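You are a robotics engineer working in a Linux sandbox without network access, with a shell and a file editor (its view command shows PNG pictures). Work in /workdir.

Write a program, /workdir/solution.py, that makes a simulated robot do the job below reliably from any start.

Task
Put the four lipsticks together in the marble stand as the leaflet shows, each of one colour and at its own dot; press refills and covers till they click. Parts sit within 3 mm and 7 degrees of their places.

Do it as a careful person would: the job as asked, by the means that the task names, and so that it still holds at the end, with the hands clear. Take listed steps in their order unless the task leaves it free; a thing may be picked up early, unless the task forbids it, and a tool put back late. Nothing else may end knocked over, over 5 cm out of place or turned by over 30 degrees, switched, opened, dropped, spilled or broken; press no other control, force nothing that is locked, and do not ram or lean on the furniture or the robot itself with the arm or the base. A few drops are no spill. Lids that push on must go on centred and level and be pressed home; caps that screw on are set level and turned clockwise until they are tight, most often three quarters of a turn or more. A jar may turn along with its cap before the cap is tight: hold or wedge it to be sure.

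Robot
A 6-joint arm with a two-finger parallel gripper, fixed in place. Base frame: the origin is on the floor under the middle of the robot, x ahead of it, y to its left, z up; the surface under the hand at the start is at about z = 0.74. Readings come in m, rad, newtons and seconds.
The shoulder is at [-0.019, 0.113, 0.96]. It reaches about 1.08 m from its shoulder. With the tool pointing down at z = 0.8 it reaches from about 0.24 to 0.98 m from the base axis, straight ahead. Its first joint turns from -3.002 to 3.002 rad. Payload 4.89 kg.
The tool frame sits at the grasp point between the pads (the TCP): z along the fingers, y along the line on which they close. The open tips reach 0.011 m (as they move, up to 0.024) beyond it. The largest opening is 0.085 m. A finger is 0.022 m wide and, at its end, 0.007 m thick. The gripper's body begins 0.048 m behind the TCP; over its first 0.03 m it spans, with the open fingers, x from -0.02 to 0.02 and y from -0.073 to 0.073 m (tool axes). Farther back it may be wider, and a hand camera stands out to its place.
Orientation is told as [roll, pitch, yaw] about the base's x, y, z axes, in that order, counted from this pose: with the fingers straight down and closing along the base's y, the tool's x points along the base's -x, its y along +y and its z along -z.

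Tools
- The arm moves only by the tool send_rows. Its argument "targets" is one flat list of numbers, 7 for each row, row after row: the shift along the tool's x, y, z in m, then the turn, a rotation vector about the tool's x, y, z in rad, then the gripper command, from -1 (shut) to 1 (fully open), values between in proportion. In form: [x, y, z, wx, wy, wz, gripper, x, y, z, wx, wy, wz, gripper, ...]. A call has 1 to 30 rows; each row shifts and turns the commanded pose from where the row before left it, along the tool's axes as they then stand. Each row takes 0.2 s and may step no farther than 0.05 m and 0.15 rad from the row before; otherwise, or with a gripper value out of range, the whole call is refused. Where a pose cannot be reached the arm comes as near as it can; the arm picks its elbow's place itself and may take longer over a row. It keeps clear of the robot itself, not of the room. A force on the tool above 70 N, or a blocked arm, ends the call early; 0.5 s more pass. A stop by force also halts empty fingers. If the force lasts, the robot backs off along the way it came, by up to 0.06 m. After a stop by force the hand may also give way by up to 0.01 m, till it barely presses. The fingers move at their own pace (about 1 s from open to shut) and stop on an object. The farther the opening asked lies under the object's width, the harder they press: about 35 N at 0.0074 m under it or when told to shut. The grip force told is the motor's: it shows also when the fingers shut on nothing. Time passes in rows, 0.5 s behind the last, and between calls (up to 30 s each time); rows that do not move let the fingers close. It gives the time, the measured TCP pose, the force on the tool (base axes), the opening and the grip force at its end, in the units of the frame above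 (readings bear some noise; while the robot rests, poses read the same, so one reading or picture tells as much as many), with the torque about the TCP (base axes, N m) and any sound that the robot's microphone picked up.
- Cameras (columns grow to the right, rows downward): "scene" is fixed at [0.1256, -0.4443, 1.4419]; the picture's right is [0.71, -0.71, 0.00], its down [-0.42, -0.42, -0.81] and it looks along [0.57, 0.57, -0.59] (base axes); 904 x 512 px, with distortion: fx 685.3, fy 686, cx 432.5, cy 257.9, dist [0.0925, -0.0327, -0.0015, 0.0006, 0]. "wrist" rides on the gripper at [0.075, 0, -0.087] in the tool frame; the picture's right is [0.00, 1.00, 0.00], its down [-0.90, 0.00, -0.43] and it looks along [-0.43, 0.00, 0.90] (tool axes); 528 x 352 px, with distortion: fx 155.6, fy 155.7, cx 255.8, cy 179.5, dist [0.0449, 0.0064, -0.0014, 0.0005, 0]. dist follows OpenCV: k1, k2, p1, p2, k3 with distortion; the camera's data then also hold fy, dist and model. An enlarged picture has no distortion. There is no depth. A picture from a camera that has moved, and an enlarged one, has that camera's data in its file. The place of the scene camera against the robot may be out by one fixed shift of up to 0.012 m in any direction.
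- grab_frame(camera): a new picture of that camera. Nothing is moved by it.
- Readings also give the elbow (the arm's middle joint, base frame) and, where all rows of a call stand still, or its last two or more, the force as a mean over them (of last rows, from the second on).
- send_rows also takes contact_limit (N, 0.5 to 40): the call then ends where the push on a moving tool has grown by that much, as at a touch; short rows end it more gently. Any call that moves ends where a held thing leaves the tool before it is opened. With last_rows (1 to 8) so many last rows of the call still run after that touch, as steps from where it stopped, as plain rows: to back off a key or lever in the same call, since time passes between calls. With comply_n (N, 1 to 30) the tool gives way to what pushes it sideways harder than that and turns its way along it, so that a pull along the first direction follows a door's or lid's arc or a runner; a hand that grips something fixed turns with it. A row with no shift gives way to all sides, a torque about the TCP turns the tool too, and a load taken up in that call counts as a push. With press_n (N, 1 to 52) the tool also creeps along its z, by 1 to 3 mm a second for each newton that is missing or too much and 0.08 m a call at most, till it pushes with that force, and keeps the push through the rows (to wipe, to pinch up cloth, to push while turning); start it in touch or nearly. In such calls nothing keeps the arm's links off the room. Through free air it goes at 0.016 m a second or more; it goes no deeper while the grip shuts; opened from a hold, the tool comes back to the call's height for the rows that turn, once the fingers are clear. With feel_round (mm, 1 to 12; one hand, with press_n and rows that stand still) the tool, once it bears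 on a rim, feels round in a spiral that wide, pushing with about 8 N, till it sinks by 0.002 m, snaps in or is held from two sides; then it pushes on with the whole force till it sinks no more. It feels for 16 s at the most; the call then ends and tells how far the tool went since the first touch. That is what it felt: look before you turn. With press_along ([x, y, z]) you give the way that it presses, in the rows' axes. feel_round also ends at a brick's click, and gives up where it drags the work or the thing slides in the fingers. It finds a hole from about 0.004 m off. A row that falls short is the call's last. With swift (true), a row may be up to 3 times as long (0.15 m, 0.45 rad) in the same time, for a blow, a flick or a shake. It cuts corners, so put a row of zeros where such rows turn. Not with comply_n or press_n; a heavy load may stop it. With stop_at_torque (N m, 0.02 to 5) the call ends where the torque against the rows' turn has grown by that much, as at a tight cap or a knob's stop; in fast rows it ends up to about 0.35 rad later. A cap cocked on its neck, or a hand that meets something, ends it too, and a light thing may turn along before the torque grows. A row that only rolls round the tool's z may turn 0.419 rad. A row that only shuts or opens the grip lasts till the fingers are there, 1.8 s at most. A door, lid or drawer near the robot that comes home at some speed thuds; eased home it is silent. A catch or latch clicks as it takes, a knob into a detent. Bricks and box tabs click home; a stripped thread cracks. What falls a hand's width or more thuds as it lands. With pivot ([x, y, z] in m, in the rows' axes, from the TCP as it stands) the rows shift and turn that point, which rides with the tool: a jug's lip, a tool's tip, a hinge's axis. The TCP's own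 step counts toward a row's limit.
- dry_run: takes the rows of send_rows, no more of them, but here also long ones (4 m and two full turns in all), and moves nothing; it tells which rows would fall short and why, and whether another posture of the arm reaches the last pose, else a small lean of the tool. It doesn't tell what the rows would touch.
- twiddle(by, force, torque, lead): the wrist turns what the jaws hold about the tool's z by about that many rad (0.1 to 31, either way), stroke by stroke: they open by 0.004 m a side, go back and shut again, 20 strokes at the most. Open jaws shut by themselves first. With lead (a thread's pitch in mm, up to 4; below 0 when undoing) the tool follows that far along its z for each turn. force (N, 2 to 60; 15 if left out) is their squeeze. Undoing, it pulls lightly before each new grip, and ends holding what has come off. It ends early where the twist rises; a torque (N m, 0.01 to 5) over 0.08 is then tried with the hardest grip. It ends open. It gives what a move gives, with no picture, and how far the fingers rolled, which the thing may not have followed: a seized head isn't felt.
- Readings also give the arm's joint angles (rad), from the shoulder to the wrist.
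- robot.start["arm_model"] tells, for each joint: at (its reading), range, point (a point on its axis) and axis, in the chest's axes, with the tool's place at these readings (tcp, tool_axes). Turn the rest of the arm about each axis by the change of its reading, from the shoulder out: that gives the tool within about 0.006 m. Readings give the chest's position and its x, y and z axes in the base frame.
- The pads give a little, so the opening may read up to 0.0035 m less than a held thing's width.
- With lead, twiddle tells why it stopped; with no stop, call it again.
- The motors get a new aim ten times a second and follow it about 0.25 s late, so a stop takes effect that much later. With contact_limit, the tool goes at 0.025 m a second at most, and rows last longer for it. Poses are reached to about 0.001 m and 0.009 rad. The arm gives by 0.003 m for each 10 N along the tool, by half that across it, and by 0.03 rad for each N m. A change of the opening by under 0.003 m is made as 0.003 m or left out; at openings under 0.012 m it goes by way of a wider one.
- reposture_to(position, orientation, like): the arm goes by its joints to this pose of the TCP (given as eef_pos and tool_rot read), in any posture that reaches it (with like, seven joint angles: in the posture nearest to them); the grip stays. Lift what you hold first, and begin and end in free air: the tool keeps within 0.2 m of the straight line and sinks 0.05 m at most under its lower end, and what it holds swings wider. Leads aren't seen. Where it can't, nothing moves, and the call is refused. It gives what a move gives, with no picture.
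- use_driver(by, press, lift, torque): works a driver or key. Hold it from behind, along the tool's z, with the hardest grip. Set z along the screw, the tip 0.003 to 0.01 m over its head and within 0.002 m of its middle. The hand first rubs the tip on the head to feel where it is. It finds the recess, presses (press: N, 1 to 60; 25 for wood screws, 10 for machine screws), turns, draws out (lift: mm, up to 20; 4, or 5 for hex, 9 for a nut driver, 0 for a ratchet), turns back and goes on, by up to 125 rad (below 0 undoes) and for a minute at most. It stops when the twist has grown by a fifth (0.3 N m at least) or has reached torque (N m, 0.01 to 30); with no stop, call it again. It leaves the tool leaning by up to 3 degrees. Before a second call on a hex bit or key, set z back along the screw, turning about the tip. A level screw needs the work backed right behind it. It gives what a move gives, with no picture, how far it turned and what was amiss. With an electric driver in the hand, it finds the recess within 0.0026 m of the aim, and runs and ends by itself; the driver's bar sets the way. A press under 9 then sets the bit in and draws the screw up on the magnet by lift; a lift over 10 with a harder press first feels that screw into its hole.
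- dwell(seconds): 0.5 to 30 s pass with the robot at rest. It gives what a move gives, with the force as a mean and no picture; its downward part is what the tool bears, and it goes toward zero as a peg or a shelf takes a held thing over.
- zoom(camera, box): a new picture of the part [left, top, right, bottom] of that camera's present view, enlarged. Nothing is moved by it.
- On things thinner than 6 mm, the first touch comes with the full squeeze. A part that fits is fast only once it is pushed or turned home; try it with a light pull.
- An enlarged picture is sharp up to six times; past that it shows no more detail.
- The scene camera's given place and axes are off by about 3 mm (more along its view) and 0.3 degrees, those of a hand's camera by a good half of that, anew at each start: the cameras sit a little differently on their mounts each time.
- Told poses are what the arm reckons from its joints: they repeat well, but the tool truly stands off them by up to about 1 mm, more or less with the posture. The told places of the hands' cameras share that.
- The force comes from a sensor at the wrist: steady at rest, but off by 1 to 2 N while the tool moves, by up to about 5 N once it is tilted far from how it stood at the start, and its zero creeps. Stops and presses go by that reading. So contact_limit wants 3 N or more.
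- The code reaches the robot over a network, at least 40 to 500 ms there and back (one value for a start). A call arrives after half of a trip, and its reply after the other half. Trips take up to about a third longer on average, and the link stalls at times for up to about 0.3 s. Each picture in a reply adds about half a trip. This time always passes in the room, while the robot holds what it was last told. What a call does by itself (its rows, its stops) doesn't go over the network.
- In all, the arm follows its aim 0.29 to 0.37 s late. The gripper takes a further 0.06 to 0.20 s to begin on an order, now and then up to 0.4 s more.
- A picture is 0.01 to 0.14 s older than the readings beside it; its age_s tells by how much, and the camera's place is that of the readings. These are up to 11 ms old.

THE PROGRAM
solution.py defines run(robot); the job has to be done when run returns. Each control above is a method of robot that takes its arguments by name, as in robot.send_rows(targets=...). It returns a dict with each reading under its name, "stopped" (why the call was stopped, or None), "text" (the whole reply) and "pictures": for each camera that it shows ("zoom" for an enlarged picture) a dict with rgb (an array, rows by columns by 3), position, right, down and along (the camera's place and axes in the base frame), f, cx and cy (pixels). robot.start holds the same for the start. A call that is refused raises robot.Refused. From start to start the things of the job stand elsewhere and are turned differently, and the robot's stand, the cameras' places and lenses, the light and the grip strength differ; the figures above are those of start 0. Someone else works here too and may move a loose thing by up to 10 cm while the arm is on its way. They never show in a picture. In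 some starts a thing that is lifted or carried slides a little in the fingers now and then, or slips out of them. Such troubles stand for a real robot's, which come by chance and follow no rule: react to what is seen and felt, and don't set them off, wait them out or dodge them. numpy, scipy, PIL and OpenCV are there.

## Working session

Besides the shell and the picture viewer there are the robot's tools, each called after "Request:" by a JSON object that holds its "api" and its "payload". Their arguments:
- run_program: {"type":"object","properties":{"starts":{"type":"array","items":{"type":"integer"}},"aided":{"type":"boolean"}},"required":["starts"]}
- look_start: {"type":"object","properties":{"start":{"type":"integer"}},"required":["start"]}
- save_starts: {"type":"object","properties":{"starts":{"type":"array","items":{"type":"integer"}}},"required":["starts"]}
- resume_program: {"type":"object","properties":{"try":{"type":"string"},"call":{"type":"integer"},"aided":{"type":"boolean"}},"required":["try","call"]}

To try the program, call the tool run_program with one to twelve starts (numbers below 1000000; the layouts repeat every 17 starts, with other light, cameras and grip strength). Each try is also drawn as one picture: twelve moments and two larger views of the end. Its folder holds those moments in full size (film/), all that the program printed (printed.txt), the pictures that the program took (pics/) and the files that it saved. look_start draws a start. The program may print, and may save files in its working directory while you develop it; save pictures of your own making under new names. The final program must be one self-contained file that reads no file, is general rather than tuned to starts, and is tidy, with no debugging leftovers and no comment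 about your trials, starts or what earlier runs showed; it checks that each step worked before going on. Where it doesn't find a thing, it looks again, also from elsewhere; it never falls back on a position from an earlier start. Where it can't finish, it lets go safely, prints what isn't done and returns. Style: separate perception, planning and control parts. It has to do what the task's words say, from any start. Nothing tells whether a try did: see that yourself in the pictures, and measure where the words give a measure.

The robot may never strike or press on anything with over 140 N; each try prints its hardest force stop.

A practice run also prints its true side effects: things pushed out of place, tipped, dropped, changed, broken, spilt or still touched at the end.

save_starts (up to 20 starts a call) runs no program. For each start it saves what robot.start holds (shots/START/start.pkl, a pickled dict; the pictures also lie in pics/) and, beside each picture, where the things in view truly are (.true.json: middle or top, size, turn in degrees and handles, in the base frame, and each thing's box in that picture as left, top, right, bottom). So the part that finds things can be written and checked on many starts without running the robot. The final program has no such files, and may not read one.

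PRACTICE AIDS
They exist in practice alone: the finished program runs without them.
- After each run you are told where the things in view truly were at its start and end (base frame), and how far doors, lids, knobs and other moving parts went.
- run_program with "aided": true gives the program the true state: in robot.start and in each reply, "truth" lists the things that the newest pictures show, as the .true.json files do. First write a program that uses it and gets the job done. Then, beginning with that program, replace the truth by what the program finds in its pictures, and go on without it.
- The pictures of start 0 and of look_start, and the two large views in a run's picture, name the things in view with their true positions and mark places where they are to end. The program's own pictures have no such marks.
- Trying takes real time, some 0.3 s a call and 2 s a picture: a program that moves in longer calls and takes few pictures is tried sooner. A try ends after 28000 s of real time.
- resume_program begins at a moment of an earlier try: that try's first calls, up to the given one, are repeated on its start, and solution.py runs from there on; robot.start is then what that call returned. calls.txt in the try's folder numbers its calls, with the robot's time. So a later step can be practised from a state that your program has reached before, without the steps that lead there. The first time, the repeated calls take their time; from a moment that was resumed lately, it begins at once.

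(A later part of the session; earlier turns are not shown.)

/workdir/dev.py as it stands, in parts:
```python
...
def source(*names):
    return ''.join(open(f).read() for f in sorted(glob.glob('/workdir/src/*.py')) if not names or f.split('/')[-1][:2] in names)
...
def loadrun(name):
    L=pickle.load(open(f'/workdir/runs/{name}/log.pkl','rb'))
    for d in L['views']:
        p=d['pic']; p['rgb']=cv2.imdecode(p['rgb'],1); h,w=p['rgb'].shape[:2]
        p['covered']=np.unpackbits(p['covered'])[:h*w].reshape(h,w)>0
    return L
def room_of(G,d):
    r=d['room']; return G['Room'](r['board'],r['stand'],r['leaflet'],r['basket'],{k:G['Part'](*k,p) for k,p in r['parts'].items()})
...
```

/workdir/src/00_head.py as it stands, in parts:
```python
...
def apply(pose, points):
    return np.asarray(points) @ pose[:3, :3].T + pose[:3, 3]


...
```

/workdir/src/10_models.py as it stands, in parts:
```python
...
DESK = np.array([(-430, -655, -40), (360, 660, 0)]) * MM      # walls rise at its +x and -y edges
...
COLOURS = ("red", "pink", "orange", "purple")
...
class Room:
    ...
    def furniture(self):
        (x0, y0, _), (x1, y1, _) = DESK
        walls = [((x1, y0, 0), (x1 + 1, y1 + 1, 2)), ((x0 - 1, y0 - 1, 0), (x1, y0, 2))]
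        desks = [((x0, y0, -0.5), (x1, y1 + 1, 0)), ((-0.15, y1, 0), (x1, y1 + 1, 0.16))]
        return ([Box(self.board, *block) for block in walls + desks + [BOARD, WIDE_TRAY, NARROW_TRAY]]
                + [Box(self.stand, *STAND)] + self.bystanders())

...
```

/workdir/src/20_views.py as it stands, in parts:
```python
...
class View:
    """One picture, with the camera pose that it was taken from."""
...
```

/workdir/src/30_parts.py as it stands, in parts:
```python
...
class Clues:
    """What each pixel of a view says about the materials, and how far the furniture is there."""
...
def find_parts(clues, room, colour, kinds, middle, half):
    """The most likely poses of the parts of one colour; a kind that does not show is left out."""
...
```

Request:
{"api": "run_program", "payload": {"starts": [8,9,14,15,16,11,3,6,18,19,30,17], "aided": true}}

```text
start 8: the program ran to its end; ended at 914 s after 537 calls; force stops 0; side effects: none; picture: runs/021_start8/film.png
truly, at the start (base frame, m): lipstick case middle [0.546, 0.505, 0.766], turned -153.0 degrees; lipstick case middle [0.571, 0.692, 0.758], turned 25.0 degrees; lipstick case middle [0.729, 0.621, 0.758], turned -17.0 degrees; lipstick case middle [0.558, 0.297, 0.766], turned 62.0 degrees; lipstick refill middle [0.65, 0.674, 0.748], turned 89.0 degrees; lipstick cover middle [0.559, -0.088, 0.751], turned 59.0 degrees; lipstick refill middle [0.759, 0.421, 0.748], turned 172.0 degrees; lipstick cover middle [0.455, 0.097, 0.751], turned -145.0 degrees; lipstick refill middle [0.544, 0.553, 0.756], turned -169.0 degrees; lipstick cover middle [0.559, 0.385, 0.759], turned 39.0 degrees; lipstick refill middle [0.692, 0.262, 0.756], turned 118.0 degrees; lipstick cover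 middle [0.674, 0.089, 0.759], turned 88.0 degrees
truly, at the end (base frame, m): lipstick case middle [0.631, 0.388, 0.776], turned -168.0 degrees; lipstick case middle [0.63, 0.34, 0.776], turned -10.0 degrees; lipstick case middle [0.631, 0.291, 0.776], turned -31.0 degrees; lipstick case middle [0.631, 0.244, 0.776], turned 45.0 degrees; lipstick cover middle [0.631, 0.388, 0.818], turned 77.0 degrees; lipstick cover middle [0.63, 0.34, 0.818], turned 65.0 degrees; lipstick cover middle [0.631, 0.291, 0.818], turned -116.0 degrees; lipstick cover middle [0.631, 0.244, 0.818], turned 129.0 degrees; lipstick stand middle [0.622, 0.315, 0.761], turned -90.0 degrees; lipstick work board middle [0.625, 0.315, 0.75], turned -90.0 degrees; lipstick leaflet middle [0.867, 0.297, 0.873], turned -90.0 degrees

start 9: the program ran to its end; ended at 1232 s after 737 calls; force stops 0; side effects: none; picture: runs/021_start9/film.png
truly, at the start (base frame, m): lipstick case middle [0.714, 0.58, 0.766], turned -88.0 degrees; lipstick case middle [0.544, 0.585, 0.766], turned 175.0 degrees; lipstick case middle [0.556, 0.297, 0.766], turned 26.0 degrees; lipstick case middle [0.54, 0.371, 0.766], turned 14.0 degrees; lipstick refill middle [0.67, 0.521, 0.781], turned -90.0 degrees; lipstick cover middle [0.537, 0.15, 0.758], turned 96.0 degrees; lipstick refill middle [0.753, 0.217, 0.749], turned 35.0 degrees; lipstick cover middle [0.702, 0.031, 0.758], turned -111.0 degrees; lipstick refill middle [0.789, 0.506, 0.749], turned -9.0 degrees; lipstick cover middle [0.608, -0.187, 0.751], turned 90.0 degrees; lipstick refill middle [0.746, 0.163, 0.749], turned 159.0 degrees; lipstick cover middle [0.5, 0.05, 0.751], turned 66.0 degrees; lipstick stand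 middle [0.622, 0.265, 0.761], turned -90.0 degrees; lipstick work board middle [0.625, 0.265, 0.75], turned -90.0 degrees
truly, at the end (base frame, m): lipstick case middle [0.631, 0.336, 0.776], turned -34.0 degrees; lipstick case middle [0.632, 0.288, 0.776], turned -125.0 degrees; lipstick case middle [0.632, 0.241, 0.776], turned 75.0 degrees; lipstick case middle [0.632, 0.192, 0.776], turned 56.0 degrees; lipstick cover middle [0.631, 0.336, 0.818], turned -161.0 degrees; lipstick cover middle [0.632, 0.288, 0.818], turned -135.0 degrees; lipstick cover middle [0.632, 0.241, 0.818], turned -19.0 degrees; lipstick cover middle [0.632, 0.192, 0.818], turned 117.0 degrees; lipstick stand middle [0.622, 0.265, 0.761], turned -90.0 degrees; lipstick work board middle [0.625, 0.265, 0.75], turned -90.0 degrees; lipstick leaflet middle [0.88, 0.265, 0.873], turned -90.0 degrees
orange case: the fingers missed it
orange refill: stopped in row 21: the held thing left the tool; the commanded pose is now the measured one

start 14: the program ran to its end; ended at 891 s after 544 calls; force stops 0; side effects: none; picture: runs/021_start14/film.png
truly, at the start (base frame, m): lipstick case middle [0.623, 0.655, 0.75], turned -5.0 degrees; lipstick case middle [0.544, 0.634, 0.758], turned -55.0 degrees; lipstick case middle [0.521, 0.359, 0.758], turned 26.0 degrees; lipstick case middle [0.54, 0.493, 0.766], turned 45.0 degrees; lipstick refill middle [0.684, 0.635, 0.748], turned 82.0 degrees; lipstick cover middle [0.693, -0.069, 0.758], turned 17.0 degrees; lipstick refill middle [0.701, 0.409, 0.778], turned 44.0 degrees; lipstick cover middle [0.539, 0.274, 0.758], turned 31.0 degrees; lipstick refill middle [0.752, 0.463, 0.748], turned -59.0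 degrees; lipstick cover middle [0.734, -0.027, 0.755], turned -43.0 degrees; lipstick refill middle [0.749, 0.442, 0.748], turned 113.0 degrees; lipstick cover middle [0.674, -0.019, 0.759], turned -132.0 degrees
truly, at the end (base frame, m): lipstick case middle [0.63, 0.337, 0.776], turned 49.0 degrees; lipstick case middle [0.63, 0.288, 0.776], turned -5.0 degrees; lipstick case middle [0.631, 0.241, 0.776], turned 69.0 degrees; lipstick case middle [0.631, 0.193, 0.776], turned 88.0 degrees; lipstick cover middle [0.63, 0.337, 0.818], turned -176.0 degrees; lipstick cover middle [0.63, 0.288, 0.818], turned -136.0 degrees; lipstick cover middle [0.631, 0.241, 0.818], turned -176.0 degrees; lipstick cover middle [0.631, 0.193, 0.818], turned 162.0 degrees; lipstick stand middle [0.622, 0.265, 0.761], turned -90.0 degrees; lipstick work board middle [0.625, 0.265, 0.75], turned -90.0 degrees; lipstick leaflet middle [0.88, 0.265, 0.873], turned -90.0 degrees
red case: it has moved

start 15: the program ran to its end; ended at 1113 s after 689 calls; force stops 0; side effects: none; picture: runs/021_start15/film.png
truly, at the start (base frame, m): lipstick case middle [0.499, 0.234, 0.75], turned -90.0 degrees; lipstick case middle [0.582, 0.613, 0.766], turned 22.0 degrees; lipstick case middle [0.541, 0.503, 0.766], turned -165.0 degrees; lipstick case middle [0.632, 0.648, 0.75], turned 1.0 degrees; lipstick refill middle [0.475, 0.37, 0.749], turned -161.0 degrees; lipstick cover middle [0.577, 0.016, 0.759], turned 95.0 degrees; lipstick refill middle [0.747, 0.265, 0.748], turned -53.0 degrees; lipstick cover middle [0.78, 0.005, 0.751], turned -178.0 degrees; lipstick refill middle [0.777, 0.528, 0.749], turned 24.0 degrees; lipstick cover middle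 [0.561, 0.074, 0.759], turned -5.0 degrees; lipstick refill middle [0.735, 0.331, 0.75], turned 57.0 degrees; lipstick cover middle [0.522, 0.098, 0.755], turned -142.0 degrees
truly, at the end (base frame, m): lipstick case middle [0.63, 0.337, 0.776], turned -59.0 degrees; lipstick case middle [0.63, 0.289, 0.776], turned 22.0 degrees; lipstick case middle [0.63, 0.242, 0.776], turned 178.0 degrees; lipstick case middle [0.631, 0.193, 0.776], turned -128.0 degrees; lipstick cover middle [0.63, 0.337, 0.818], turned -177.0 degrees; lipstick cover middle [0.63, 0.289, 0.818], turned -162.0 degrees; lipstick cover middle [0.63, 0.242, 0.818], turned -170.0 degrees; lipstick cover middle [0.631, 0.193, 0.818], turned -53.0 degrees; lipstick stand middle [0.622, 0.265, 0.761], turned -90.0 degrees; lipstick work board middle [0.625, 0.265, 0.75], turned -90.0 degrees; lipstick leaflet middle [0.88, 0.265, 0.873], turned -90.0 degrees
orange refill: it has moved
orange refill: no clear way

start 16: the program did not end by itself; ended at 529 s after 437 calls; force stops 0; side effects: none; picture: runs/021_start16/film.png
truly, at the start (base frame, m): lipstick case middle [0.377, 0.726, 0.758], turned -160.0 degrees; lipstick case middle [0.2, 0.634, 0.766], turned -128.0 degrees; lipstick case middle [0.228, 0.583, 0.758], turned -45.0 degrees; lipstick case middle [0.254, 0.637, 0.769], turned -45.0 degrees; lipstick refill middle [0.236, 0.446, 0.749], turned 49.0 degrees; lipstick cover middle [0.744, 0.297, 0.758], turned -108.0 degrees; lipstick refill middle [0.446, 0.624, 0.756], turned -161.0 degrees; lipstick cover middle [0.54, 0.296, 0.759], turned -135.0 degrees; lipstick refill middle [0.327, 0.737, 0.757], turned -137.0 degrees; lipstick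 cover middle [0.679, 0.216, 0.758], turned -156.0 degrees; lipstick refill middle [0.509, 0.613, 0.749], turned 101.0 degrees; lipstick cover middle [0.746, 0.434, 0.751], turned 67.0 degrees; lipstick stand middle [0.465, 0.486, 0.761], turned -45.0 degrees; lipstick work board middle [0.467, 0.488, 0.75], turned -45.0 degrees; lipstick leaflet middle [0.647, 0.668, 0.873], turned -45.0 degrees
truly, at the end (base frame, m): lipstick case middle [0.42, 0.542, 0.776], turned -109.0 degrees; lipstick case middle [0.455, 0.509, 0.776], turned -93.0 degrees; lipstick case middle [0.488, 0.474, 0.776], turned -5.0 degrees; lipstick case middle [0.522, 0.44, 0.776], turned 5.0 degrees; lipstick refill middle [0.42, 0.542, 0.806], turned -27.0 degrees; lipstick cover middle [0.744, 0.297, 0.758], turned -108.0 degrees; lipstick refill middle [0.455, 0.509, 0.806], turned -4.0 degrees; lipstick cover middle [0.54, 0.296, 0.759], turned -135.0 degrees; lipstick refill middle [0.464, 0.847, 0.749], turned 39.0 degrees; lipstick cover middle [0.679, 0.216, 0.758], turned -156.0 degrees; lipstick refill middle [0.522, 0.44, 0.806], turned -4.0 degrees; lipstick cover middle [0.746, 0.434, 0.751], turned 67.0 degrees; lipstick leaflet middle [0.647, 0.668, 0.873], turned -45.0 degrees; lipstick work board middle [0.467, 0.488, 0.75], turned -45.0 degrees; lipstick stand middle [0.465, 0.486, 0.761], turned -45.0 degrees; washing basket middle [0.078, 0.876, 0.78], turned -45.0 degrees
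red refill: it has moved

start 11: the program did not end by itself; ended at 296 s after 329 calls; force stops 0; side effects: none; picture: runs/021_start11/film.png
truly, at the start (base frame, m): lipstick case middle [0.605, -0.012, 0.766], turned 50.0 degrees; lipstick case middle [0.59, 0.22, 0.766], turned 123.0 degrees; lipstick case middle [0.66, 0.304, 0.75], turned -175.0 degrees; lipstick case middle [0.787, 0.263, 0.75], turned -86.0 degrees; lipstick refill middle [0.765, 0.216, 0.756], turned 145.0 degrees; lipstick cover middle [0.657, -0.492, 0.751], turned 57.0 degrees; lipstick refill middle [0.783, -0.025, 0.75], turned -6.0 degrees; lipstick cover middle [0.61, -0.092, 0.759], turned 73.0 degrees; lipstick refill middle [0.488, 0.093, 0.749], turned -4.0 degrees; lipstick cover middle [0.584, -0.287, 0.758], turned 99.0 degrees; lipstick refill middle [0.778, -0.058, 0.753], turned 57.0 degrees; lipstick cover middle [0.729, -0.348, 0.759], turned -43.0 degrees; lipstick work board middle [0.675, -0.085, 0.75], turned -90.0 degrees; lipstick stand middle [0.672, -0.085, 0.761], turned -90.0 degrees
truly, at the end (base frame, m): lipstick case middle [0.682, -0.012, 0.776], turned -70.0 degrees; lipstick case middle [0.617, 0.108, 0.77], turned -147.0 degrees; lipstick case middle [0.66, 0.304, 0.75], turned -175.0 degrees; lipstick case middle [0.787, 0.263, 0.75], turned -86.0 degrees; lipstick refill middle [0.765, 0.216, 0.756], turned 145.0 degrees; lipstick refill middle [0.783, -0.025, 0.75], turned -6.0 degrees; lipstick cover middle [0.61, -0.092, 0.759], turned 73.0 degrees; lipstick refill middle [0.488, 0.093, 0.749], turned -4.0 degrees; lipstick refill middle [0.778, -0.058, 0.753], turned 57.0 degrees; lipstick cover middle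 [0.729, -0.348, 0.759], turned -43.0 degrees; pink pyjama shorts middle [0.671, 0.484, 0.781], its own corners (two of the hem, then the upper outer ends) [[0.627, 0.499, 0.745], [0.635, 0.388, 0.746], [0.748, 0.384, 0.745], [0.77, 0.513, 0.747]], the middle of its top edge [0.699, 0.418, 0.745], 17% lying open; washing basket middle [0.675, 0.464, 0.78], turned -90.0 degrees
pink case: stopped in row 20: the held thing left the tool; the commanded pose is now the measured one
pink case: stopped in row 5: the held thing left the tool; the commanded pose is now the measured one

start 3: the program ran to its end; ended at 1114 s after 563 calls; force stops 0; side effects: none; picture: runs/021_start3/film.png
truly, at the start (base frame, m): lipstick case middle [0.654, 0.424, 0.766], turned 127.0 degrees; lipstick case middle [0.596, 0.639, 0.758], turned 116.0 degrees; lipstick case middle [0.828, 0.698, 0.758], turned 102.0 degrees; lipstick case middle [0.68, 0.621, 0.769], turned -90.0 degrees; lipstick refill middle [0.613, 0.467, 0.75], turned -131.0 degrees; lipstick cover middle [0.66, 0.151, 0.759], turned 43.0 degrees; lipstick refill middle [0.792, 0.47, 0.757], turned 130.0 degrees; lipstick cover middle [0.678, 0.107, 0.759], turned 134.0 degrees; lipstick refill middle [0.742, 0.712, 0.756], turned -84.0 degrees; lipstick cover middle [0.804, 0.125, 0.758], turned 113.0 degrees; lipstick refill middle [0.836, 0.373, 0.75], turned 33.0 degrees; lipstick cover middle [0.734, 0.017, 0.758], turned 90.0 degrees
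truly, at the end (base frame, m): lipstick case middle [0.73, 0.437, 0.776], turned -97.0 degrees; lipstick case middle [0.729, 0.39, 0.776], turned -99.0 degrees; lipstick case middle [0.73, 0.342, 0.776], turned -173.0 degrees; lipstick case middle [0.73, 0.293, 0.776], turned 45.0 degrees; lipstick cover middle [0.73, 0.437, 0.818], turned -41.0 degrees; lipstick cover middle [0.729, 0.39, 0.818], turned 169.0 degrees; lipstick cover middle [0.73, 0.342, 0.818], turned 153.0 degrees; lipstick cover middle [0.73, 0.293, 0.818], turned 132.0 degrees; lipstick stand middle [0.721, 0.365, 0.761], turned -90.0 degrees; lipstick work board middle [0.725, 0.365, 0.75], turned -90.0 degrees; lipstick leaflet middle [0.98, 0.382, 0.873], turned -89.0 degrees

start 6: the program ran to its end; ended at 869 s after 615 calls; force stops 0; side effects: none; picture: runs/021_start6/film.png
truly, at the start (base frame, m): lipstick case middle [0.207, 0.645, 0.75], turned 135.0 degrees; lipstick case middle [0.016, 0.911, 0.758], turned 38.0 degrees; lipstick case middle [0.055, 0.804, 0.75], turned 135.0 degrees; lipstick case middle [0.166, 0.7, 0.75], turned 137.0 degrees; lipstick refill middle [0.159, 0.978, 0.757], turned -136.0 degrees; lipstick cover middle [0.438, 0.479, 0.758], turned 110.0 degrees; lipstick refill middle [0.493, 0.595, 0.757], turned -172.0 degrees; lipstick cover middle [0.394, 0.533, 0.759], turned -143.0 degrees; lipstick refill middle [0.085, 0.981, 0.748], turned 126.0 degrees; lipstick cover middle [0.615, 0.532, 0.758], turned 147.0 degrees; lipstick refill middle [0.282, 0.918, 0.748], turned -90.0 degrees; lipstick cover middle [0.592, 0.68, 0.75], turned 79.0 degrees
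truly, at the end (base frame, m): lipstick case middle [0.279, 0.755, 0.776], turned 96.0 degrees; lipstick case middle [0.313, 0.72, 0.776], turned 90.0 degrees; lipstick case middle [0.347, 0.686, 0.776], turned -120.0 degrees; lipstick case middle [0.381, 0.653, 0.776], turned -152.0 degrees; lipstick refill middle [0.287, 1.089, 0.749], turned 40.0 degrees; lipstick cover middle [0.438, 0.479, 0.758], turned 110.0 degrees; lipstick cover middle [0.313, 0.72, 0.818], turned -152.0 degrees; lipstick cover middle [0.347, 0.686, 0.818], turned -155.0 degrees; lipstick cover middle [0.381, 0.653, 0.818], turned -156.0 degrees; lipstick stand middle [0.323, 0.698, 0.761], turned -45.0 degrees; lipstick work board middle [0.325, 0.7, 0.75], turned -45.0 degrees; lipstick leaflet middle [0.474, 0.898, 0.873], turned -44.0 degrees
red refill: no place to look from
red refill: no place to look from
red refill: no place to look from
red refill: no place to look from
red refill: no place to look from
red refill: no place to look from
red refill: no place to look from
red refill: no place to look from
red refill: no place to look from
red refill: no place to look from
red refill: no place to look from
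red refill: no place to look from
red refill: no place to look from
red refill: no place to look from
Not done: the red refill is not in its place.
Not done: the red cover is not in its place.

start 18: the program ran to its end; ended at 1204 s after 745 calls; force stops 0; side effects: none; picture: runs/021_start18/film.png
truly, at the start (base frame, m): lipstick case middle [0.589, 0.395, 0.766], turned 129.0 degrees; lipstick case middle [0.574, 0.705, 0.758], turned 130.0 degrees; lipstick case middle [0.566, 0.242, 0.75], turned 88.0 degrees; lipstick case middle [0.63, 0.571, 0.769], turned -90.0 degrees; lipstick refill middle [0.678, 0.753, 0.749], turned -90.0 degrees; lipstick cover middle [0.772, 0.022, 0.757], turned -31.0 degrees; lipstick refill middle [0.79, 0.526, 0.748], turned -18.0 degrees; lipstick cover middle [0.711, 0.038, 0.758], turned -170.0 degrees; lipstick refill middle [0.792, 0.579, 0.749], turned 108.0 degrees; lipstick cover middle [0.624, -0.014, 0.759], turned 93.0 degrees; lipstick refill middle [0.798, 0.341, 0.748], turned 62.0 degrees; lipstick cover middle [0.778, 0.076, 0.75], turned -91.0 degrees; lipstick stand middle [0.672, 0.315, 0.761], turned -90.0 degrees; lipstick work board middle [0.675, 0.315, 0.75], turned -90.0 degrees
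truly, at the end (base frame, m): lipstick case middle [0.682, 0.386, 0.776], turned -96.0 degrees; lipstick case middle [0.681, 0.338, 0.776], turned -126.0 degrees; lipstick case middle [0.681, 0.29, 0.776], turned 18.0 degrees; lipstick case middle [0.681, 0.242, 0.776], turned 30.0 degrees; lipstick cover middle [0.682, 0.386, 0.818], turned -34.0 degrees; lipstick cover middle [0.681, 0.338, 0.818], turned -4.0 degrees; lipstick cover middle [0.681, 0.29, 0.818], turned -132.0 degrees; lipstick cover middle [0.681, 0.242, 0.818], turned -30.0 degrees; lipstick stand middle [0.672, 0.315, 0.761], turned -90.0 degrees; lipstick work board middle [0.675, 0.315, 0.75], turned -90.0 degrees; lipstick leaflet middle [0.93, 0.315, 0.873], turned -90.0 degrees
pink refill: stopped in row 5: the held thing left the tool; the commanded pose is now the measured one

start 19: the program ran to its end; ended at 759 s after 523 calls; force stops 0; side effects: none; picture: runs/021_start19/film.png
truly, at the start (base frame, m): lipstick case middle [0.657, 0.404, 0.766], turned -151.0 degrees; lipstick case middle [0.695, 0.741, 0.758], turned -116.0 degrees; lipstick case middle [0.641, 0.516, 0.766], turned 63.0 degrees; lipstick case middle [0.622, 0.597, 0.758], turned 124.0 degrees; lipstick refill middle [0.548, 0.466, 0.749], turned -176.0 degrees; lipstick cover middle [0.662, 0.204, 0.759], turned -64.0 degrees; lipstick refill middle [0.798, 0.238, 0.757], turned -108.0 degrees; lipstick cover middle [0.63, 0.117, 0.757], turned -179.0 degrees; lipstick refill middle [0.872, 0.626, 0.749], turned -6.0 degrees; lipstick cover middle [0.811, -0.006, 0.75], turned -91.0 degrees; lipstick refill middle [0.837, 0.537, 0.748], turned 78.0 degrees; lipstick cover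 middle [0.567, 0.316, 0.751], turned -10.0 degrees; lipstick stand middle [0.722, 0.365, 0.761], turned -90.0 degrees
truly, at the end (base frame, m): lipstick case middle [0.731, 0.438, 0.776], turned -150.0 degrees; lipstick case middle [0.73, 0.389, 0.776], turned -137.0 degrees; lipstick case middle [0.731, 0.341, 0.776], turned 63.0 degrees; lipstick case middle [0.73, 0.293, 0.776], turned 124.0 degrees; lipstick cover middle [0.731, 0.438, 0.818], turned -171.0 degrees; lipstick cover middle [0.73, 0.389, 0.818], turned 152.0 degrees; lipstick cover middle [0.731, 0.341, 0.818], turned 123.0 degrees; lipstick cover middle [0.73, 0.293, 0.818], turned 125.0 degrees; lipstick stand middle [0.722, 0.365, 0.761], turned -90.0 degrees; lipstick work board middle [0.725, 0.365, 0.75], turned -90.0 degrees; lipstick leaflet middle [0.975, 0.279, 0.873], turned -91.0 degrees

start 30: the program ran to its end; ended at 1324 s after 856 calls; force stops 0; side effects: none; picture: runs/021_start30/film.png
truly, at the start (base frame, m): lipstick case middle [0.68, 0.567, 0.769], turned -90.0 degrees; lipstick case middle [0.599, 0.65, 0.758], turned 124.0 degrees; lipstick case middle [0.612, 0.214, 0.75], turned 92.0 degrees; lipstick case middle [0.642, 0.483, 0.766], turned 118.0 degrees; lipstick refill middle [0.643, 0.558, 0.756], turned 161.0 degrees; lipstick cover middle [0.81, -0.028, 0.751], turned 118.0 degrees; lipstick refill middle [0.837, 0.515, 0.75], turned 48.0 degrees; lipstick cover middle [0.803, 0.083, 0.758], turned 140.0 degrees; lipstick refill middle [0.811, 0.663, 0.756], turned 22.0 degrees; lipstick cover middle [0.646, 0.289, 0.758], turned 134.0 degrees; lipstick refill middle [0.798, 0.286, 0.757], turned 67.0 degrees; lipstick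 cover middle [0.689, 0.212, 0.759], turned 177.0 degrees; lipstick stand middle [0.722, 0.365, 0.761], turned -90.0 degrees; lipstick work board middle [0.725, 0.365, 0.75], turned -90.0 degrees
truly, at the end (base frame, m): lipstick case middle [0.732, 0.437, 0.776], turned -14.0 degrees; lipstick case middle [0.732, 0.388, 0.776], turned 169.0 degrees; lipstick case middle [0.732, 0.34, 0.776], turned 38.0 degrees; lipstick case middle [0.732, 0.293, 0.776], turned 85.0 degrees; lipstick cover middle [0.732, 0.437, 0.818], turned 11.0 degrees; lipstick cover middle [0.732, 0.388, 0.818], turned -33.0 degrees; lipstick cover middle [0.732, 0.34, 0.818], turned -71.0 degrees; lipstick cover middle [0.732, 0.293, 0.818], turned -71.0 degrees; lipstick stand middle [0.723, 0.365, 0.761], turned -90.0 degrees; lipstick work board middle [0.725, 0.365, 0.75], turned -90.0 degrees; lipstick leaflet middle [0.98, 0.365, 0.873], turned -90.0 degrees
orange refill: stopped in row 18: the held thing left the tool; the commanded pose is now the measured one
orange refill: stopped in row 8: the held thing left the tool; the commanded pose is now the measured one

start 17: the program ran to its end; ended at 994 s after 675 calls; force stops 0; side effects: none; picture: runs/021_start17/film.png
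truly, at the start (base frame, m): lipstick case middle [0.75, 0.427, 0.758], turned 51.0 degrees; lipstick case middle [0.601, 0.389, 0.75], turned -91.0 degrees; lipstick case middle [0.849, 0.308, 0.75], turned 90.0 degrees; lipstick case middle [0.596, 0.312, 0.75], turned 93.0 degrees; lipstick refill middle [0.645, 0.258, 0.756], turned -18.0 degrees; lipstick cover middle [0.685, -0.126, 0.758], turned -21.0 degrees; lipstick refill middle [0.788, -0.073, 0.757], turned -63.0 degrees; lipstick cover middle [0.883, -0.224, 0.751], turned -179.0 degrees; lipstick refill middle [0.691, 0.457, 0.749], turned -71.0 degrees; lipstick cover middle [0.644, -0.084, 0.758], turned 83.0 degrees; lipstick refill middle [0.838, 0.203, 0.748], turned 113.0 degrees; lipstick cover middle [0.601, -0.145, 0.751], turned 176.0 degrees
truly, at the end (base frame, m): lipstick case middle [0.731, 0.138, 0.776], turned 26.0 degrees; lipstick case middle [0.731, 0.09, 0.776], turned 91.0 degrees; lipstick case middle [0.731, 0.041, 0.776], turned 56.0 degrees; lipstick case middle [0.731, -0.007, 0.776], turned -85.0 degrees; lipstick cover middle [0.731, 0.138, 0.818], turned 154.0 degrees; lipstick cover middle [0.731, 0.09, 0.818], turned -143.0 degrees; lipstick cover middle [0.731, 0.041, 0.818], turned 177.0 degrees; lipstick cover middle [0.731, -0.007, 0.818], turned 20.0 degrees; lipstick stand middle [0.722, 0.065, 0.761], turned -90.0 degrees; lipstick work board middle [0.725, 0.065, 0.75], turned -90.0 degrees; lipstick leaflet middle [0.972, 0.049, 0.873], turned -90.0 degrees
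purple case: it has moved
```

```bash
cd /workdir; for s in 16 11; do echo "--- $s"; ls runs/021_start$s; cat runs/021_start$s/printed.txt | tail -20; tail -25 runs/021_start$s/log.txt | cut -c1-220; tail -5 runs/021_start$s/calls.txt | cut -c1-300; done
```

```text
--- 16
calls.txt
film
film.png
log.txt
pics
printed.txt
solution.py
red refill: it has moved
[301 415] height case-orange -0.32 0.92
[301 415] height case-purple -0.48 0.90
[305 424] held d[-0.2, 0.0, -0.4] 0.1deg 0.89 0.0168 true[0.1, -0.5, -1.7] 0
[306 424] stand d[-0.7, 1.3, 0.4] 0.0deg 0.49
[308 427] over d[-0.4, -0.7, -0.1] 0.3deg true[-1.1, -0.3, -0.3] 0
[309 430] slide 2.39 [-0.6, -0.6] [-0.1, -0.2, 1.9]
[310 431] push -1.00 [0.1, -0.4, 12.2] False
[311 432] push -1.00 [-0.1, -0.3, 13.2] False
[312 434]    ! ['heard: snap']
[312 434] push -1.90 [0.0, 0.1, 16.5] True
[318 444] inspect d[0.0, -0.1, -0.0] 0.0deg 0.99
[318 444] height refill-red -0.54 0.98
[318 444] height refill-pink 0.17 0.96
[318 444] height case-orange -0.46 0.90
[318 444] height refill-purple -0.47 0.88
[318 444] == refill-orange 2
[326 451] checked refill-orange 0.88 0.80 0.80
[326 451] look refill-orange d[-0.0, -0.2, 0.0] 0.0deg true[0.6, -1.6, -2.1] 0
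[329 461] checked refill-orange 0.81 0.80 0.70
[329 461] look refill-orange d[-0.2, 0.1, 0.0] 0.1deg true[0.4, -1.4, -2.1] 0
[331 465] touch d[-0.4, 0.2, 0.6] 0.1deg [0.0, 0.6, 0.6]
[332 469] rolled d[23.4, 21.9, 0.0] 0.0deg d[0.1, 1.0, -0.3] 0.2deg [0.5, 0.8, 4.9]
[333 471] == refill-orange 3
[339 479] checked refill-orange 0.0163 -0.96 0.0080
[437 528] survey 12 11
433 528.5 s zoom
434 528.5 s zoom
435 528.6 s zoom
436 528.7 s zoom
437 528.8 s zoom
--- 11
calls.txt
film
film.png
log.txt
pics
printed.txt
solution.py
pink case: stopped in row 20: the held thing left the tool; the commanded pose is now the measured one
pink case: stopped in row 5: the held thing left the tool; the commanded pose is now the measured one
[86 92] slide 0.69 [-0.1, -0.4] [0.1, -0.5, 1.4]
[91 101] inspect d[0.3, -0.0, 0.0] 0.0deg 1.00
[91 101] height case-red 0.50 0.99
[91 101] == case-pink 1
[97 108] checked case-pink 0.91 0.46 0.85
[97 108] look case-pink d[0.3, -0.2, 0.0] 0.0deg true[0.5, 0.8, -0.6] 0
[101 114] checked case-pink 0.89 0.60 0.87
[101 114] look case-pink d[-0.0, -0.1, 0.0] 0.0deg true[0.5, 0.7, -0.6] 0
[101 114] grasp 1.0(a45A r0 g5.0 d16.0 h29 w21)
[104 120] down d[-0.5, 0.2, -0.2] 0.0deg [0.7, -1.5, 1.4]
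[105 121] shut 0.0204 39.90 [0.3, -1.5, 1.0]
[107 129]    ! ['stopped in row 20: the held thing left the tool; the commanded pose is now the measured one']
[107 129] SETBACK pink case stopped in row 20: the held thing left the tool; the commanded pose is now the measured one
[109 131] == case-pink 2
[207 191] survey 12 11
[213 212] checked case-pink 0.90 0.84 0.95
[213 212] look case-pink d[0.4, 1.0, 0.0] 1.1deg true[0.4, 0.8, -1.3] 0
[217 219] checked case-pink 0.93 0.83 0.97
[217 219] look case-pink d[-0.2, 0.0, 0.0] 0.2deg true[0.3, 0.9, -1.3] 0
[217 219] grasp 1.5(a60A r-20 g5.0 d11.0 h29 w21)
[220 225] down d[0.4, 0.1, 0.1] 0.3deg [1.4, -0.8, 0.7]
[221 226] shut 0.0212 39.80 [1.3, -1.0, 1.0]
[222 228]    ! ['stopped in row 5: the held thing left the tool; the commanded pose is now the measured one']
[222 228] SETBACK pink case stopped in row 5: the held thing left the tool; the commanded pose is now the measured one
[224 232] == case-pink 3
325 294.9 s zoom
326 295.1 s zoom
327 295.3 s zoom
328 295.5 s zoom
329 295.8 s zoom
```

```bash
cd /workdir && for s in 6 ; do echo "--- $s"; grep -E "==|SETBACK|rolled|survey|touch|END" runs/021_start$s/log.txt | cut -c1-200 | head -50; done; grep -H END runs/021*/log.txt
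```

```text
--- 6
[65 42] survey 12 5
[65 42] == case-red 1
[94 98] == case-pink 1
[124 147] == case-orange 1
[153 196] == case-purple 1
[183 245] == refill-red 1
[189 252] == refill-pink 1
[212 296] == refill-pink 2
[249 353] == refill-orange 1
[273 395] == refill-orange 2
[309 453] == refill-purple 1
[332 497] == refill-purple 2
[366 553] == refill-red 2
[380 576] touch d[-0.1, 0.7, -0.2] 0.3deg [-0.6, 0.3, 0.3]
[381 581] rolled d[23.1, 22.1, 1.4] 0.0deg d[0.7, 0.7, -10.9] 0.3deg [-0.5, 0.4, -0.2]
[382 583] == refill-red 3
[491 650] survey 12 11
[491 650] SETBACK red refill no place to look from
[493 665] == refill-red 4
[493 665] SETBACK red refill no place to look from
[494 667] == refill-red 5
[494 667] SETBACK red refill no place to look from
[495 668] == refill-red 6
[495 668] SETBACK red refill no place to look from
[496 670] == refill-red 7
[496 670] SETBACK red refill no place to look from
[497 671] == refill-red 8
[497 671] SETBACK red refill no place to look from
[498 672] == refill-red 9
[498 672] SETBACK red refill no place to look from
[499 674] == refill-red 10
[499 674] SETBACK red refill no place to look from
[500 675] == refill-red 11
[500 675] SETBACK red refill no place to look from
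[501 677] == refill-red 12
[501 677] SETBACK red refill no place to look from
[502 678] == refill-red 13
[502 678] SETBACK red refill no place to look from
[503 679] == refill-red 14
[503 679] SETBACK red refill no place to look from
[504 681] == refill-red 15
[504 681] SETBACK red refill no place to look from
[505 682] == refill-red 16
[505 682] SETBACK red refill no place to look from
[506 684] == cover-pink 1
[542 742] == cover-orange 1
[577 799] == cover-purple 1
[603 848]    ! ['the tool went since the first touch: [-0.0008, -0.0001, -0.0221]', 'stopped in row 5: it sank and bears again, or is held from two sides; the commanded pose is now the measured one']
[615 868] END cpu 73.29
runs/021_start14/log.txt:[544 890] END cpu 78.68
runs/021_start15/log.txt:[689 1113] END cpu 96.25
runs/021_start17/log.txt:[675 993] END cpu 85.23
runs/021_start18/log.txt:[745 1204] END cpu 117.07
runs/021_start19/log.txt:[523 759] END cpu 73.58
runs/021_start3/log.txt:[563 1113] END cpu 80.71
runs/021_start30/log.txt:[856 1323] END cpu 139.31
runs/021_start6/log.txt:[615 868] END cpu 73.29
runs/021_start8/log.txt:[537 913] END cpu 89.62
runs/021_start9/log.txt:[737 1230] END cpu 105.22
```

```bash
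cd /workdir && free -m; cat /sys/fs/cgroup/memory.max /sys/fs/cgroup/memory.peak /sys/fs/cgroup/memory.events 2>/dev/null; ulimit -a | grep -i mem; dmesg 2>/dev/null | tail -5; for s in 3 8 14 16 18 19 30; do echo "--- $s"; grep -E -A4 -B2 "touch d" runs/021_start$s/log.txt | cut -c1-160; done
```

```text
               total        used        free      shared  buff/cache   available
Mem:            3984         371        3183          13         666        3613
Swap:              0           0           0
max locked memory           (kbytes, -l) 8192
max memory size             (kbytes, -m) unlimited
virtual memory              (kbytes, -v) unlimited
--- 3
[348 654] checked refill-orange 0.91 0.82 0.94
[348 654] look refill-orange d[-0.1, -0.2, 0.0] 0.1deg true[-0.3, 0.7, -0.7] 0
[350 661] touch d[0.1, -0.2, -1.0] 0.2deg [0.8, 0.0, 1.8]
[351 666] rolled d[-3.1, 31.8, 1.4] 0.0deg d[-0.6, 1.5, -11.2] 0.2deg [-0.2, -0.9, 6.4]
[352 668] == refill-orange 3
[358 678] checked refill-orange 0.97 0.86 0.96
[358 678] look refill-orange d[0.7, -2.9, 0.0] 1.1deg true[-0.5, 0.1, -0.7] 0
--- 8
[261 402] checked refill-red 0.96 0.85 0.98
[261 402] look refill-red d[-0.0, -0.0, 0.0] 0.0deg true[0.2, 0.9, -0.4] 0
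[263 407] touch d[0.3, -0.1, 0.2] 0.4deg [-0.4, 0.0, 0.1]
[264 411] rolled d[0.7, 31.9, 1.4] 0.0deg d[0.4, 0.9, 0.2] 0.4deg [0.2, -0.1, 4.5]
[265 413] == refill-red 3
[271 423] checked refill-red 0.93 0.90 0.94
[271 423] look refill-red d[0.2, 0.5, 0.0] 0.1deg true[-0.3, 0.5, -0.4] 0
--
[333 544] checked refill-pink 0.89 0.85 0.95
[333 544] look refill-pink d[0.1, 0.2, 0.0] 0.1deg true[-0.1, 0.4, -0.4] 0
[335 549] touch d[-0.2, 1.1, -0.1] 0.3deg [0.1, 0.1, 0.8]
[336 554] rolled d[-30.7, 4.5, -5.5] 0.0deg d[0.6, 0.9, -0.2] 0.6deg [-1.4, -0.1, 4.6]
[337 556] == refill-pink 3
[345 564] checked refill-pink 0.91 0.75 0.98
[345 564] look refill-pink d[-1.1, 0.0, 0.0] 0.4deg true[-0.4, 0.6, -0.4] 0
--- 14
[311 488] checked refill-orange 0.95 0.86 0.96
[311 488] look refill-orange d[0.1, 0.0, 0.0] 0.0deg true[-0.1, -0.2, -0.2] 0
[313 492] touch d[0.5, -0.1, 0.2] 0.2deg [-0.2, 0.3, 0.5]
[314 496] rolled d[-16.1, 27.4, -2.8] 0.0deg d[1.0, -0.1, -0.0] 0.3deg [-2.8, -1.1, 6.3]
[315 499] == refill-orange 3
[323 506] checked refill-orange 0.97 0.88 0.98
[323 506] look refill-orange d[0.1, 0.2, 0.0] 0.1deg true[-0.0, 0.6, -0.2] 0
--- 16
[329 461] checked refill-orange 0.81 0.80 0.70
[329 461] look refill-orange d[-0.2, 0.1, 0.0] 0.1deg true[0.4, -1.4, -2.1] 0
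[331 465] touch d[-0.4, 0.2, 0.6] 0.1deg [0.0, 0.6, 0.6]
[332 469] rolled d[23.4, 21.9, 0.0] 0.0deg d[0.1, 1.0, -0.3] 0.2deg [0.5, 0.8, 4.9]
[333 471] == refill-orange 3
[339 479] checked refill-orange 0.0163 -0.96 0.0080
[437 528] survey 12 11
--- 18
[443 633] checked refill-red 0.97 0.84 0.98
[443 633] look refill-red d[0.0, 0.0, 0.0] 0.0deg true[-0.8, -0.2, -1.7] 0
[445 640] touch d[0.5, -0.1, 0.5] 0.3deg [0.2, -0.4, 0.0]
[446 643] rolled d[-0.0, -18.7, -5.0] 0.0deg d[0.4, -0.1, 0.5] 0.5deg [-2.0, -1.5, 5.0]
[447 646] == refill-red 3
[455 655] checked refill-red 0.97 0.81 0.99
[455 655] look refill-red d[-0.3, -0.9, 0.0] 0.0deg true[-1.1, -0.5, -0.7] 0
[459 670] checked refill-red 0.98 0.86 0.97
[459 670] look refill-red d[0.1, 0.1, 0.0] 0.0deg true[-1.1, -0.4, -0.7] 0
[461 675] touch d[-0.3, -0.2, 0.0] 0.1deg [-0.4, -0.7, 0.7]
[462 679] rolled d[-0.0, -31.0, -5.5] 0.0deg d[-0.2, -0.5, 0.1] 0.2deg [-2.2, -2.2, 5.2]
[463 681] == refill-red 4
[475 692] checked refill-red 0.99 0.83 1.00
[475 692] look refill-red d[0.1, -0.4, 0.0] 0.3deg true[-1.0, 0.5, -0.7] 0
[479 709] checked refill-red 0.95 0.86 1.00
[479 709] look refill-red d[0.1, 0.0, 0.0] 0.0deg true[-0.9, 0.5, -0.7] 0
[481 713] touch d[0.0, -0.6, 0.3] 0.2deg [0.2, -0.1, 0.2]
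[482 718] rolled d[-0.2, -31.0, -5.5] 0.0deg d[0.2, -0.5, -0.0] 0.3deg [-0.7, -1.1, 4.7]
[483 720] == refill-red 5
[493 730] checked refill-red 0.86 0.76 1.00
[493 730] look refill-red d[0.2, -1.1, 0.0] 0.1deg true[-0.9, -0.1, -0.7] 0
--- 19
[299 395] checked refill-orange 0.87 0.84 0.97
[299 395] look refill-orange d[-0.1, 0.1, 0.0] 0.1deg true[1.9, -0.8, -1.7] 0
[301 399] touch d[-0.4, -0.0, -0.9] 0.1deg [-0.3, 0.1, 2.2]
[302 403] rolled d[-29.7, 3.2, -8.0] 0.0deg d[-1.0, 0.5, -1.2] 0.1deg [-0.6, -0.6, 4.4]
[303 405] == refill-orange 3
[311 411] checked refill-orange 0.95 0.84 0.97
[311 411] look refill-orange d[-1.3, 0.6, 0.0] 0.1deg true[1.6, -0.6, -0.7] 0
--- 30
[635 906] checked refill-orange 0.98 0.83 0.98
[635 906] look refill-orange d[-0.0, -0.0, 0.0] 0.0deg true[0.5, 0.2, -1.0] 0
[637 911] touch d[-0.2, -0.1, 0.2] 0.3deg [0.5, -0.1, -0.4]
[638 915] rolled d[-31.7, -4.5, 0.0] 0.0deg d[-0.1, 0.0, 0.4] 0.5deg [0.6, -1.7, 5.1]
[639 918] == refill-orange 7
[647 924] checked refill-orange 0.96 0.79 0.96
[647 924] look refill-orange d[-0.8, -0.1, 0.0] 0.1deg true[0.8, -0.2, 0.0] 0
```

```bash
cd /workdir && for s in 6 3; do echo "--- 020 $s"; grep -E "==|SETBACK|rolled|survey|grasp" runs/020_start$s/log.txt | cut -c1-200 | head -40; done; cat my/v8.py; cat dev.py
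```

```text
--- 020 6
[65 42] survey 12
[65 42] == case-red 1
[75 62] grasp True 3.9(a75B r-2 g5.0 d5.0 h32 w21)
[94 95] == case-pink 1
[104 109] grasp True 1.0(a45A r0 g5.0 d16.0 h29 w21)
[123 139] == case-orange 1
[133 154] grasp True 2.7(a60A r1 g5.0 d9.1 h29 w21)
[151 185] == case-purple 1
[161 200] grasp True 2.6(a60A r0 g5.0 d9.1 h29 w21)
[183 236] == refill-red 1
[189 243] == refill-pink 1
[199 258] grasp False 2.2(a75A r-6 g5.0 d5.0 h23 w17)
[212 286] == refill-pink 2
[224 300] grasp True 3.0(a75B r-3 g5.0 d5.0 h32 w17)
[253 348] == refill-orange 1
[263 359] grasp False 4.5(a105A r7 g2.2 d5.0 h5 w13)
[275 384] == refill-orange 2
[284 398] grasp True 2.5(a30A r1 g5.0 d7.1 h26 w17)
[309 438] == refill-purple 1
[319 453] grasp False 2.4(a105B r-3 g5.0 d5.0 h26 w17)
[331 476] == refill-purple 2
[343 490] grasp True 2.8(a30A r3 g5.0 d5.0 h26 w17)
[366 526] == refill-red 2
[380 542] grasp False 6.2(a60B r-2 g3.0 d3.5 h-4 w13)
[393 566] == refill-red 3
[402 580] grasp True 3.1(a30A r-5 g5.0 d5.0 h26 w17)
[427 619] == cover-red 1
[437 633] grasp True 1.2(a45A r-7 g5.0 d9.1 h32 w21)
[462 674] == cover-pink 1
[472 688] grasp True 1.9(a60A r0 g5.0 d9.1 h35 w21)
[498 730] == cover-orange 1
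[508 741] grasp True 1.8(a60A r-6 g5.0 d9.1 h35 w21)
[532 780] == cover-purple 1
[542 794] grasp True 3.0(a75A r7 g5.0 d5.0 h38 w21)
--- 020 3
[61 64] survey 12
[61 64] == case-red 1
[70 86] grasp True 1.0(a45A r0 g5.0 d16.0 h29 w21)
[87 123] == case-pink 1
[97 139] grasp True 1.0(a45A r0 g5.0 d16.0 h29 w21)
[114 177] == case-orange 1
[124 192] grasp True 1.0(a45A r0 g5.0 d16.0 h29 w21)
[142 230] == case-purple 1
[151 245] grasp True 1.0(a45A r0 g5.0 d16.0 h29 w21)
[169 286] == case-pink 2
[222 335] survey 12
[232 361] grasp True 0.9(a60A r0 g5.0 d11.0 h29 w21)
[250 393] == case-orange 2
[260 409] grasp True 0.9(a60A r0 g5.0 d11.0 h29 w21)
[279 442] == refill-red 1
[290 460] grasp True 2.7(a45A r0 g5.0 d7.1 h29 w17)
[313 507] == case-pink 3
[363 557] survey 12
[373 581] grasp True 1.0(a45A r0 g5.0 d16.0 h29 w21)
[390 618] == case-pink 4
[440 665] survey 12
[450 690] SETBACK pink case it has moved
[451 694] == case-pink 5
[461 712] grasp True 1.0(a45A r0 g5.0 d16.0 h29 w21)
[482 752] == case-pink 6
[532 801] survey 12
[542 826] grasp True 1.0(a45A r0 g5.0 d16.0 h29 w21)
[559 864] == case-pink 7
[610 915] survey 12
[620 938] grasp True 1.0(a45A r0 g5.0 d16.0 h29 w21)
[637 976] == case-pink 8
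[686 1025] survey 12
[696 1048] SETBACK pink case it has moved
[697 1052] == case-pink 9
[707 1069] SETBACK pink case it has moved
[708 1072] == case-pink 10
[718 1091] grasp True 1.0(a30A r0 g5.0 d16.0 h26 w21)
[735 1125] == refill-pink 1
[747 1142] grasp False 3.4(a90A r2 g2.2 d5.0 h17 w17)
[753 1158] SETBACK pink refill stopped in row 15: the held thing left the tool; the commanded pose is now the measured one
from dev import *
exec(source('00','10','20','30','40','50'))
for s,c in [((1,'red'),(2,'orange'),(3,'orange'),(6,'red')),((8,'red'),(8,'pink'),(13,'orange'),(14,'orange'),(16,'orange'))][int(sys.argv[1])]:
    room,arm=layout(s,globals()); part=room.parts['refill',c]
    room.parts={k:p for k,p in room.parts.items() if k[0]!='case'}
    for i in range(4):
        t=time.time(); p,st=plan_freeing(arm,room,part)
        print(s,c,np.round(apply(invert(room.board),part.middle)*1e3),p and round(p.cost,1),st and (round(angle_between(st[0][:3,2],-UP)/DEG),np.round(room.board[:3,:3].T@(st[1]-st[0])[:3,3]*1e3)),np.round(time.time()-t,1))
        if not st: break
        part=rolled(room,part,st); r=plan_setting_aside(arm,room,part,ROOMY)
        if r: print('   roomy',round(r.cost,1)); break
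import pickle, numpy as np, cv2, glob
def load(run): return pickle.load(open(glob.glob(f'/workdir/runs/{run:03d}_*/log.pkl')[0],'rb'))
def sheet(ims,cols,out,w=None):
    if w: ims=[cv2.resize(i,(w,int(i.shape[0]*w/i.shape[1])),interpolation=cv2.INTER_AREA if w<i.shape[1] else cv2.INTER_CUBIC) for i in ims]
    H=max(i.shape[0] for i in ims); W=max(i.shape[1] for i in ims)
    ims=[np.pad(i,((0,H-i.shape[0]),(0,W-i.shape[1]),(0,0))) for i in ims]
    while len(ims)%cols: ims.append(np.zeros_like(ims[0]))
    cv2.imwrite(out,np.vstack([np.hstack(ims[i:i+cols]) for i in range(0,len(ims),cols)])[...,::-1])
import json,sys,time
def source(*names):
    return ''.join(open(f).read() for f in sorted(glob.glob('/workdir/src/*.py')) if not names or f.split('/')[-1][:2] in names)
def survey(start,G):
    L=pickle.load(open([f for f in sorted(glob.glob(f'/workdir/runs/*_start{start}/log.pkl')) if f.split('/')[3][:3] in('008','009')][-1],'rb'))
    for v in L['views']: v['view']=G['View'](G['mosaic'](v['tiles']),L['mount'],v['tool'])
    L['survey']=[v['view'] for v in L['views'] if v['tag']=='survey']
    t=json.load(open(f'/workdir/shots/{start%17}/pics/000_scene.true.json'))
    L['truth']=[x for x in t['things'] if x['name'].split()[-1] in('case','refill','cover')]; L['things']=t['things']
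    return L
def layout(s,G):
    r=pickle.load(open('/workdir/my/boards.pkl','rb'))[s]
    room=G['Room'](r['board'],r['stand'],r['leaflet'],r['basket'],{k:G['Part'](*k,p) for k,p in r['parts'].items()})
    return room,G['Kinematics'](np.add(r['chest'],r['p0']))
def overlay(G,d,pose=None,scale=1):
    v=G['View'](d['pic']); pose=d['pose'] if pose is None else pose
    o=G['STAND_OUTLINE'] if d['tag']=='stand' else G['SHAPES'][d['key'][0]].outline(G['apply'](G['invert'](pose),v.pose[:3,3]))
    P=G['apply'](pose,o[0]); px=v.project(P); lo=np.maximum(px.min(0)-25,0).astype(int); hi=(px.max(0)+25).astype(int)
    im=cv2.resize(np.uint8(v.rgb)[lo[1]:hi[1],lo[0]:hi[0]],None,fx=scale,fy=scale,interpolation=cv2.INTER_CUBIC)
    for p,s in zip((px-lo+.5)*scale-.5,v.sees(P)): cv2.circle(im,tuple(int(round(x*16)) for x in p),16,(0,255,0) if s else (0,0,255),-1,cv2.LINE_AA,4)
    return im

def loadrun(name):
    L=pickle.load(open(f'/workdir/runs/{name}/log.pkl','rb'))
    for d in L['views']:
        p=d['pic']; p['rgb']=cv2.imdecode(p['rgb'],1); h,w=p['rgb'].shape[:2]
        p['covered']=np.unpackbits(p['covered'])[:h*w].reshape(h,w)>0
    return L
def room_of(G,d):
    r=d['room']; return G['Room'](r['board'],r['stand'],r['leaflet'],r['basket'],{k:G['Part'](*k,p) for k,p in r['parts'].items()})
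def draw(G,d,poses,scale=1,pad=25):
    v=G['View'](d['pic']); im=None
    for pose,col in zip(poses,((0,255,0),(255,0,255),(0,200,255))):
        o=G['STAND_OUTLINE'] if d['tag']=='stand' else G['SHAPES'][d['key'][0]].outline(G['apply'](G['invert'](pose),v.pose[:3,3]))
        px=v.project(G['apply'](pose,o[0]))
        if im is None:
            lo=np.maximum(px.min(0)-pad,0).astype(int); hi=(px.max(0)+pad).astype(int)
            im=cv2.resize(np.uint8(v.rgb)[lo[1]:hi[1],lo[0]:hi[0]],None,fx=scale,fy=scale,interpolation=cv2.INTER_CUBIC)
        for p in (px-lo+.5)*scale-.5: cv2.circle(im,tuple(int(round(x*16)) for x in p),18,col,-1,cv2.LINE_AA,4)
    return im
```

```bash
cd /workdir && cat > my/m1.py <<'E'
from dev import *
import resource,tracemalloc
exec(source('00','10','20','30','40','50'))
L=loadrun('021_start6')
sv=[d for d in L['views'] if d['tag']=='survey']
print([(d['n'],d['pic']['rgb'].shape) for d in sv])
print(resource.getrusage(0).ru_maxrss/1e3)
sv=sv[5:]; L['views']=None
tracemalloc.start()
views=[View(d['pic']) for d in sv]; room=room_of(globals(),sv[0])
print(tracemalloc.get_traced_memory())
t=time.time()
clues=[Clues(v,L['white'],room.furniture()) for v in views]
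print(tracemalloc.get_traced_memory(),time.time()-t)
middle, half = apply(room.board, DESK.mean(axis=0)), (DESK[1, :2] - DESK[0, :2]) / 2
for c in COLOURS:
    find_parts(clues,room,c,['refill','cover'],middle,half)
print(tracemalloc.get_traced_memory(),time.time()-t)
E
./py my/m1.py; ls -la runs/021_start6/log.pkl; ls runs/021_start6/pics | wc -l; df -h /workdir | tail -1; du -sh runs
```

```text
[(65, (602, 1497, 3)), (65, (628, 1495, 3)), (65, (597, 1488, 3)), (65, (805, 1487, 3)), (65, (597, 1497, 3)), (491, (838, 1332, 3)), (491, (605, 1497, 3)), (491, (878, 1275, 3)), (491, (611, 1496, 3)), (491, (849, 1354, 3)), (491, (834, 1302, 3)), (491, (847, 1303, 3)), (491, (874, 1268, 3)), (491, (646, 1246, 3)), (491, (613, 1495, 3)), (491, (594, 1497, 3))]
258.94
(177831929, 181384793)
(490326300, 579139749) 5.5221028327941895
(490490534, 579139749) 9.24782395362854
-rw-r--r-- 1 agent agent 46701393 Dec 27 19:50 runs/021_start6/log.pkl
600
/dev/vda        252G  6.3G   75G   8% /
4.6G	runs
```

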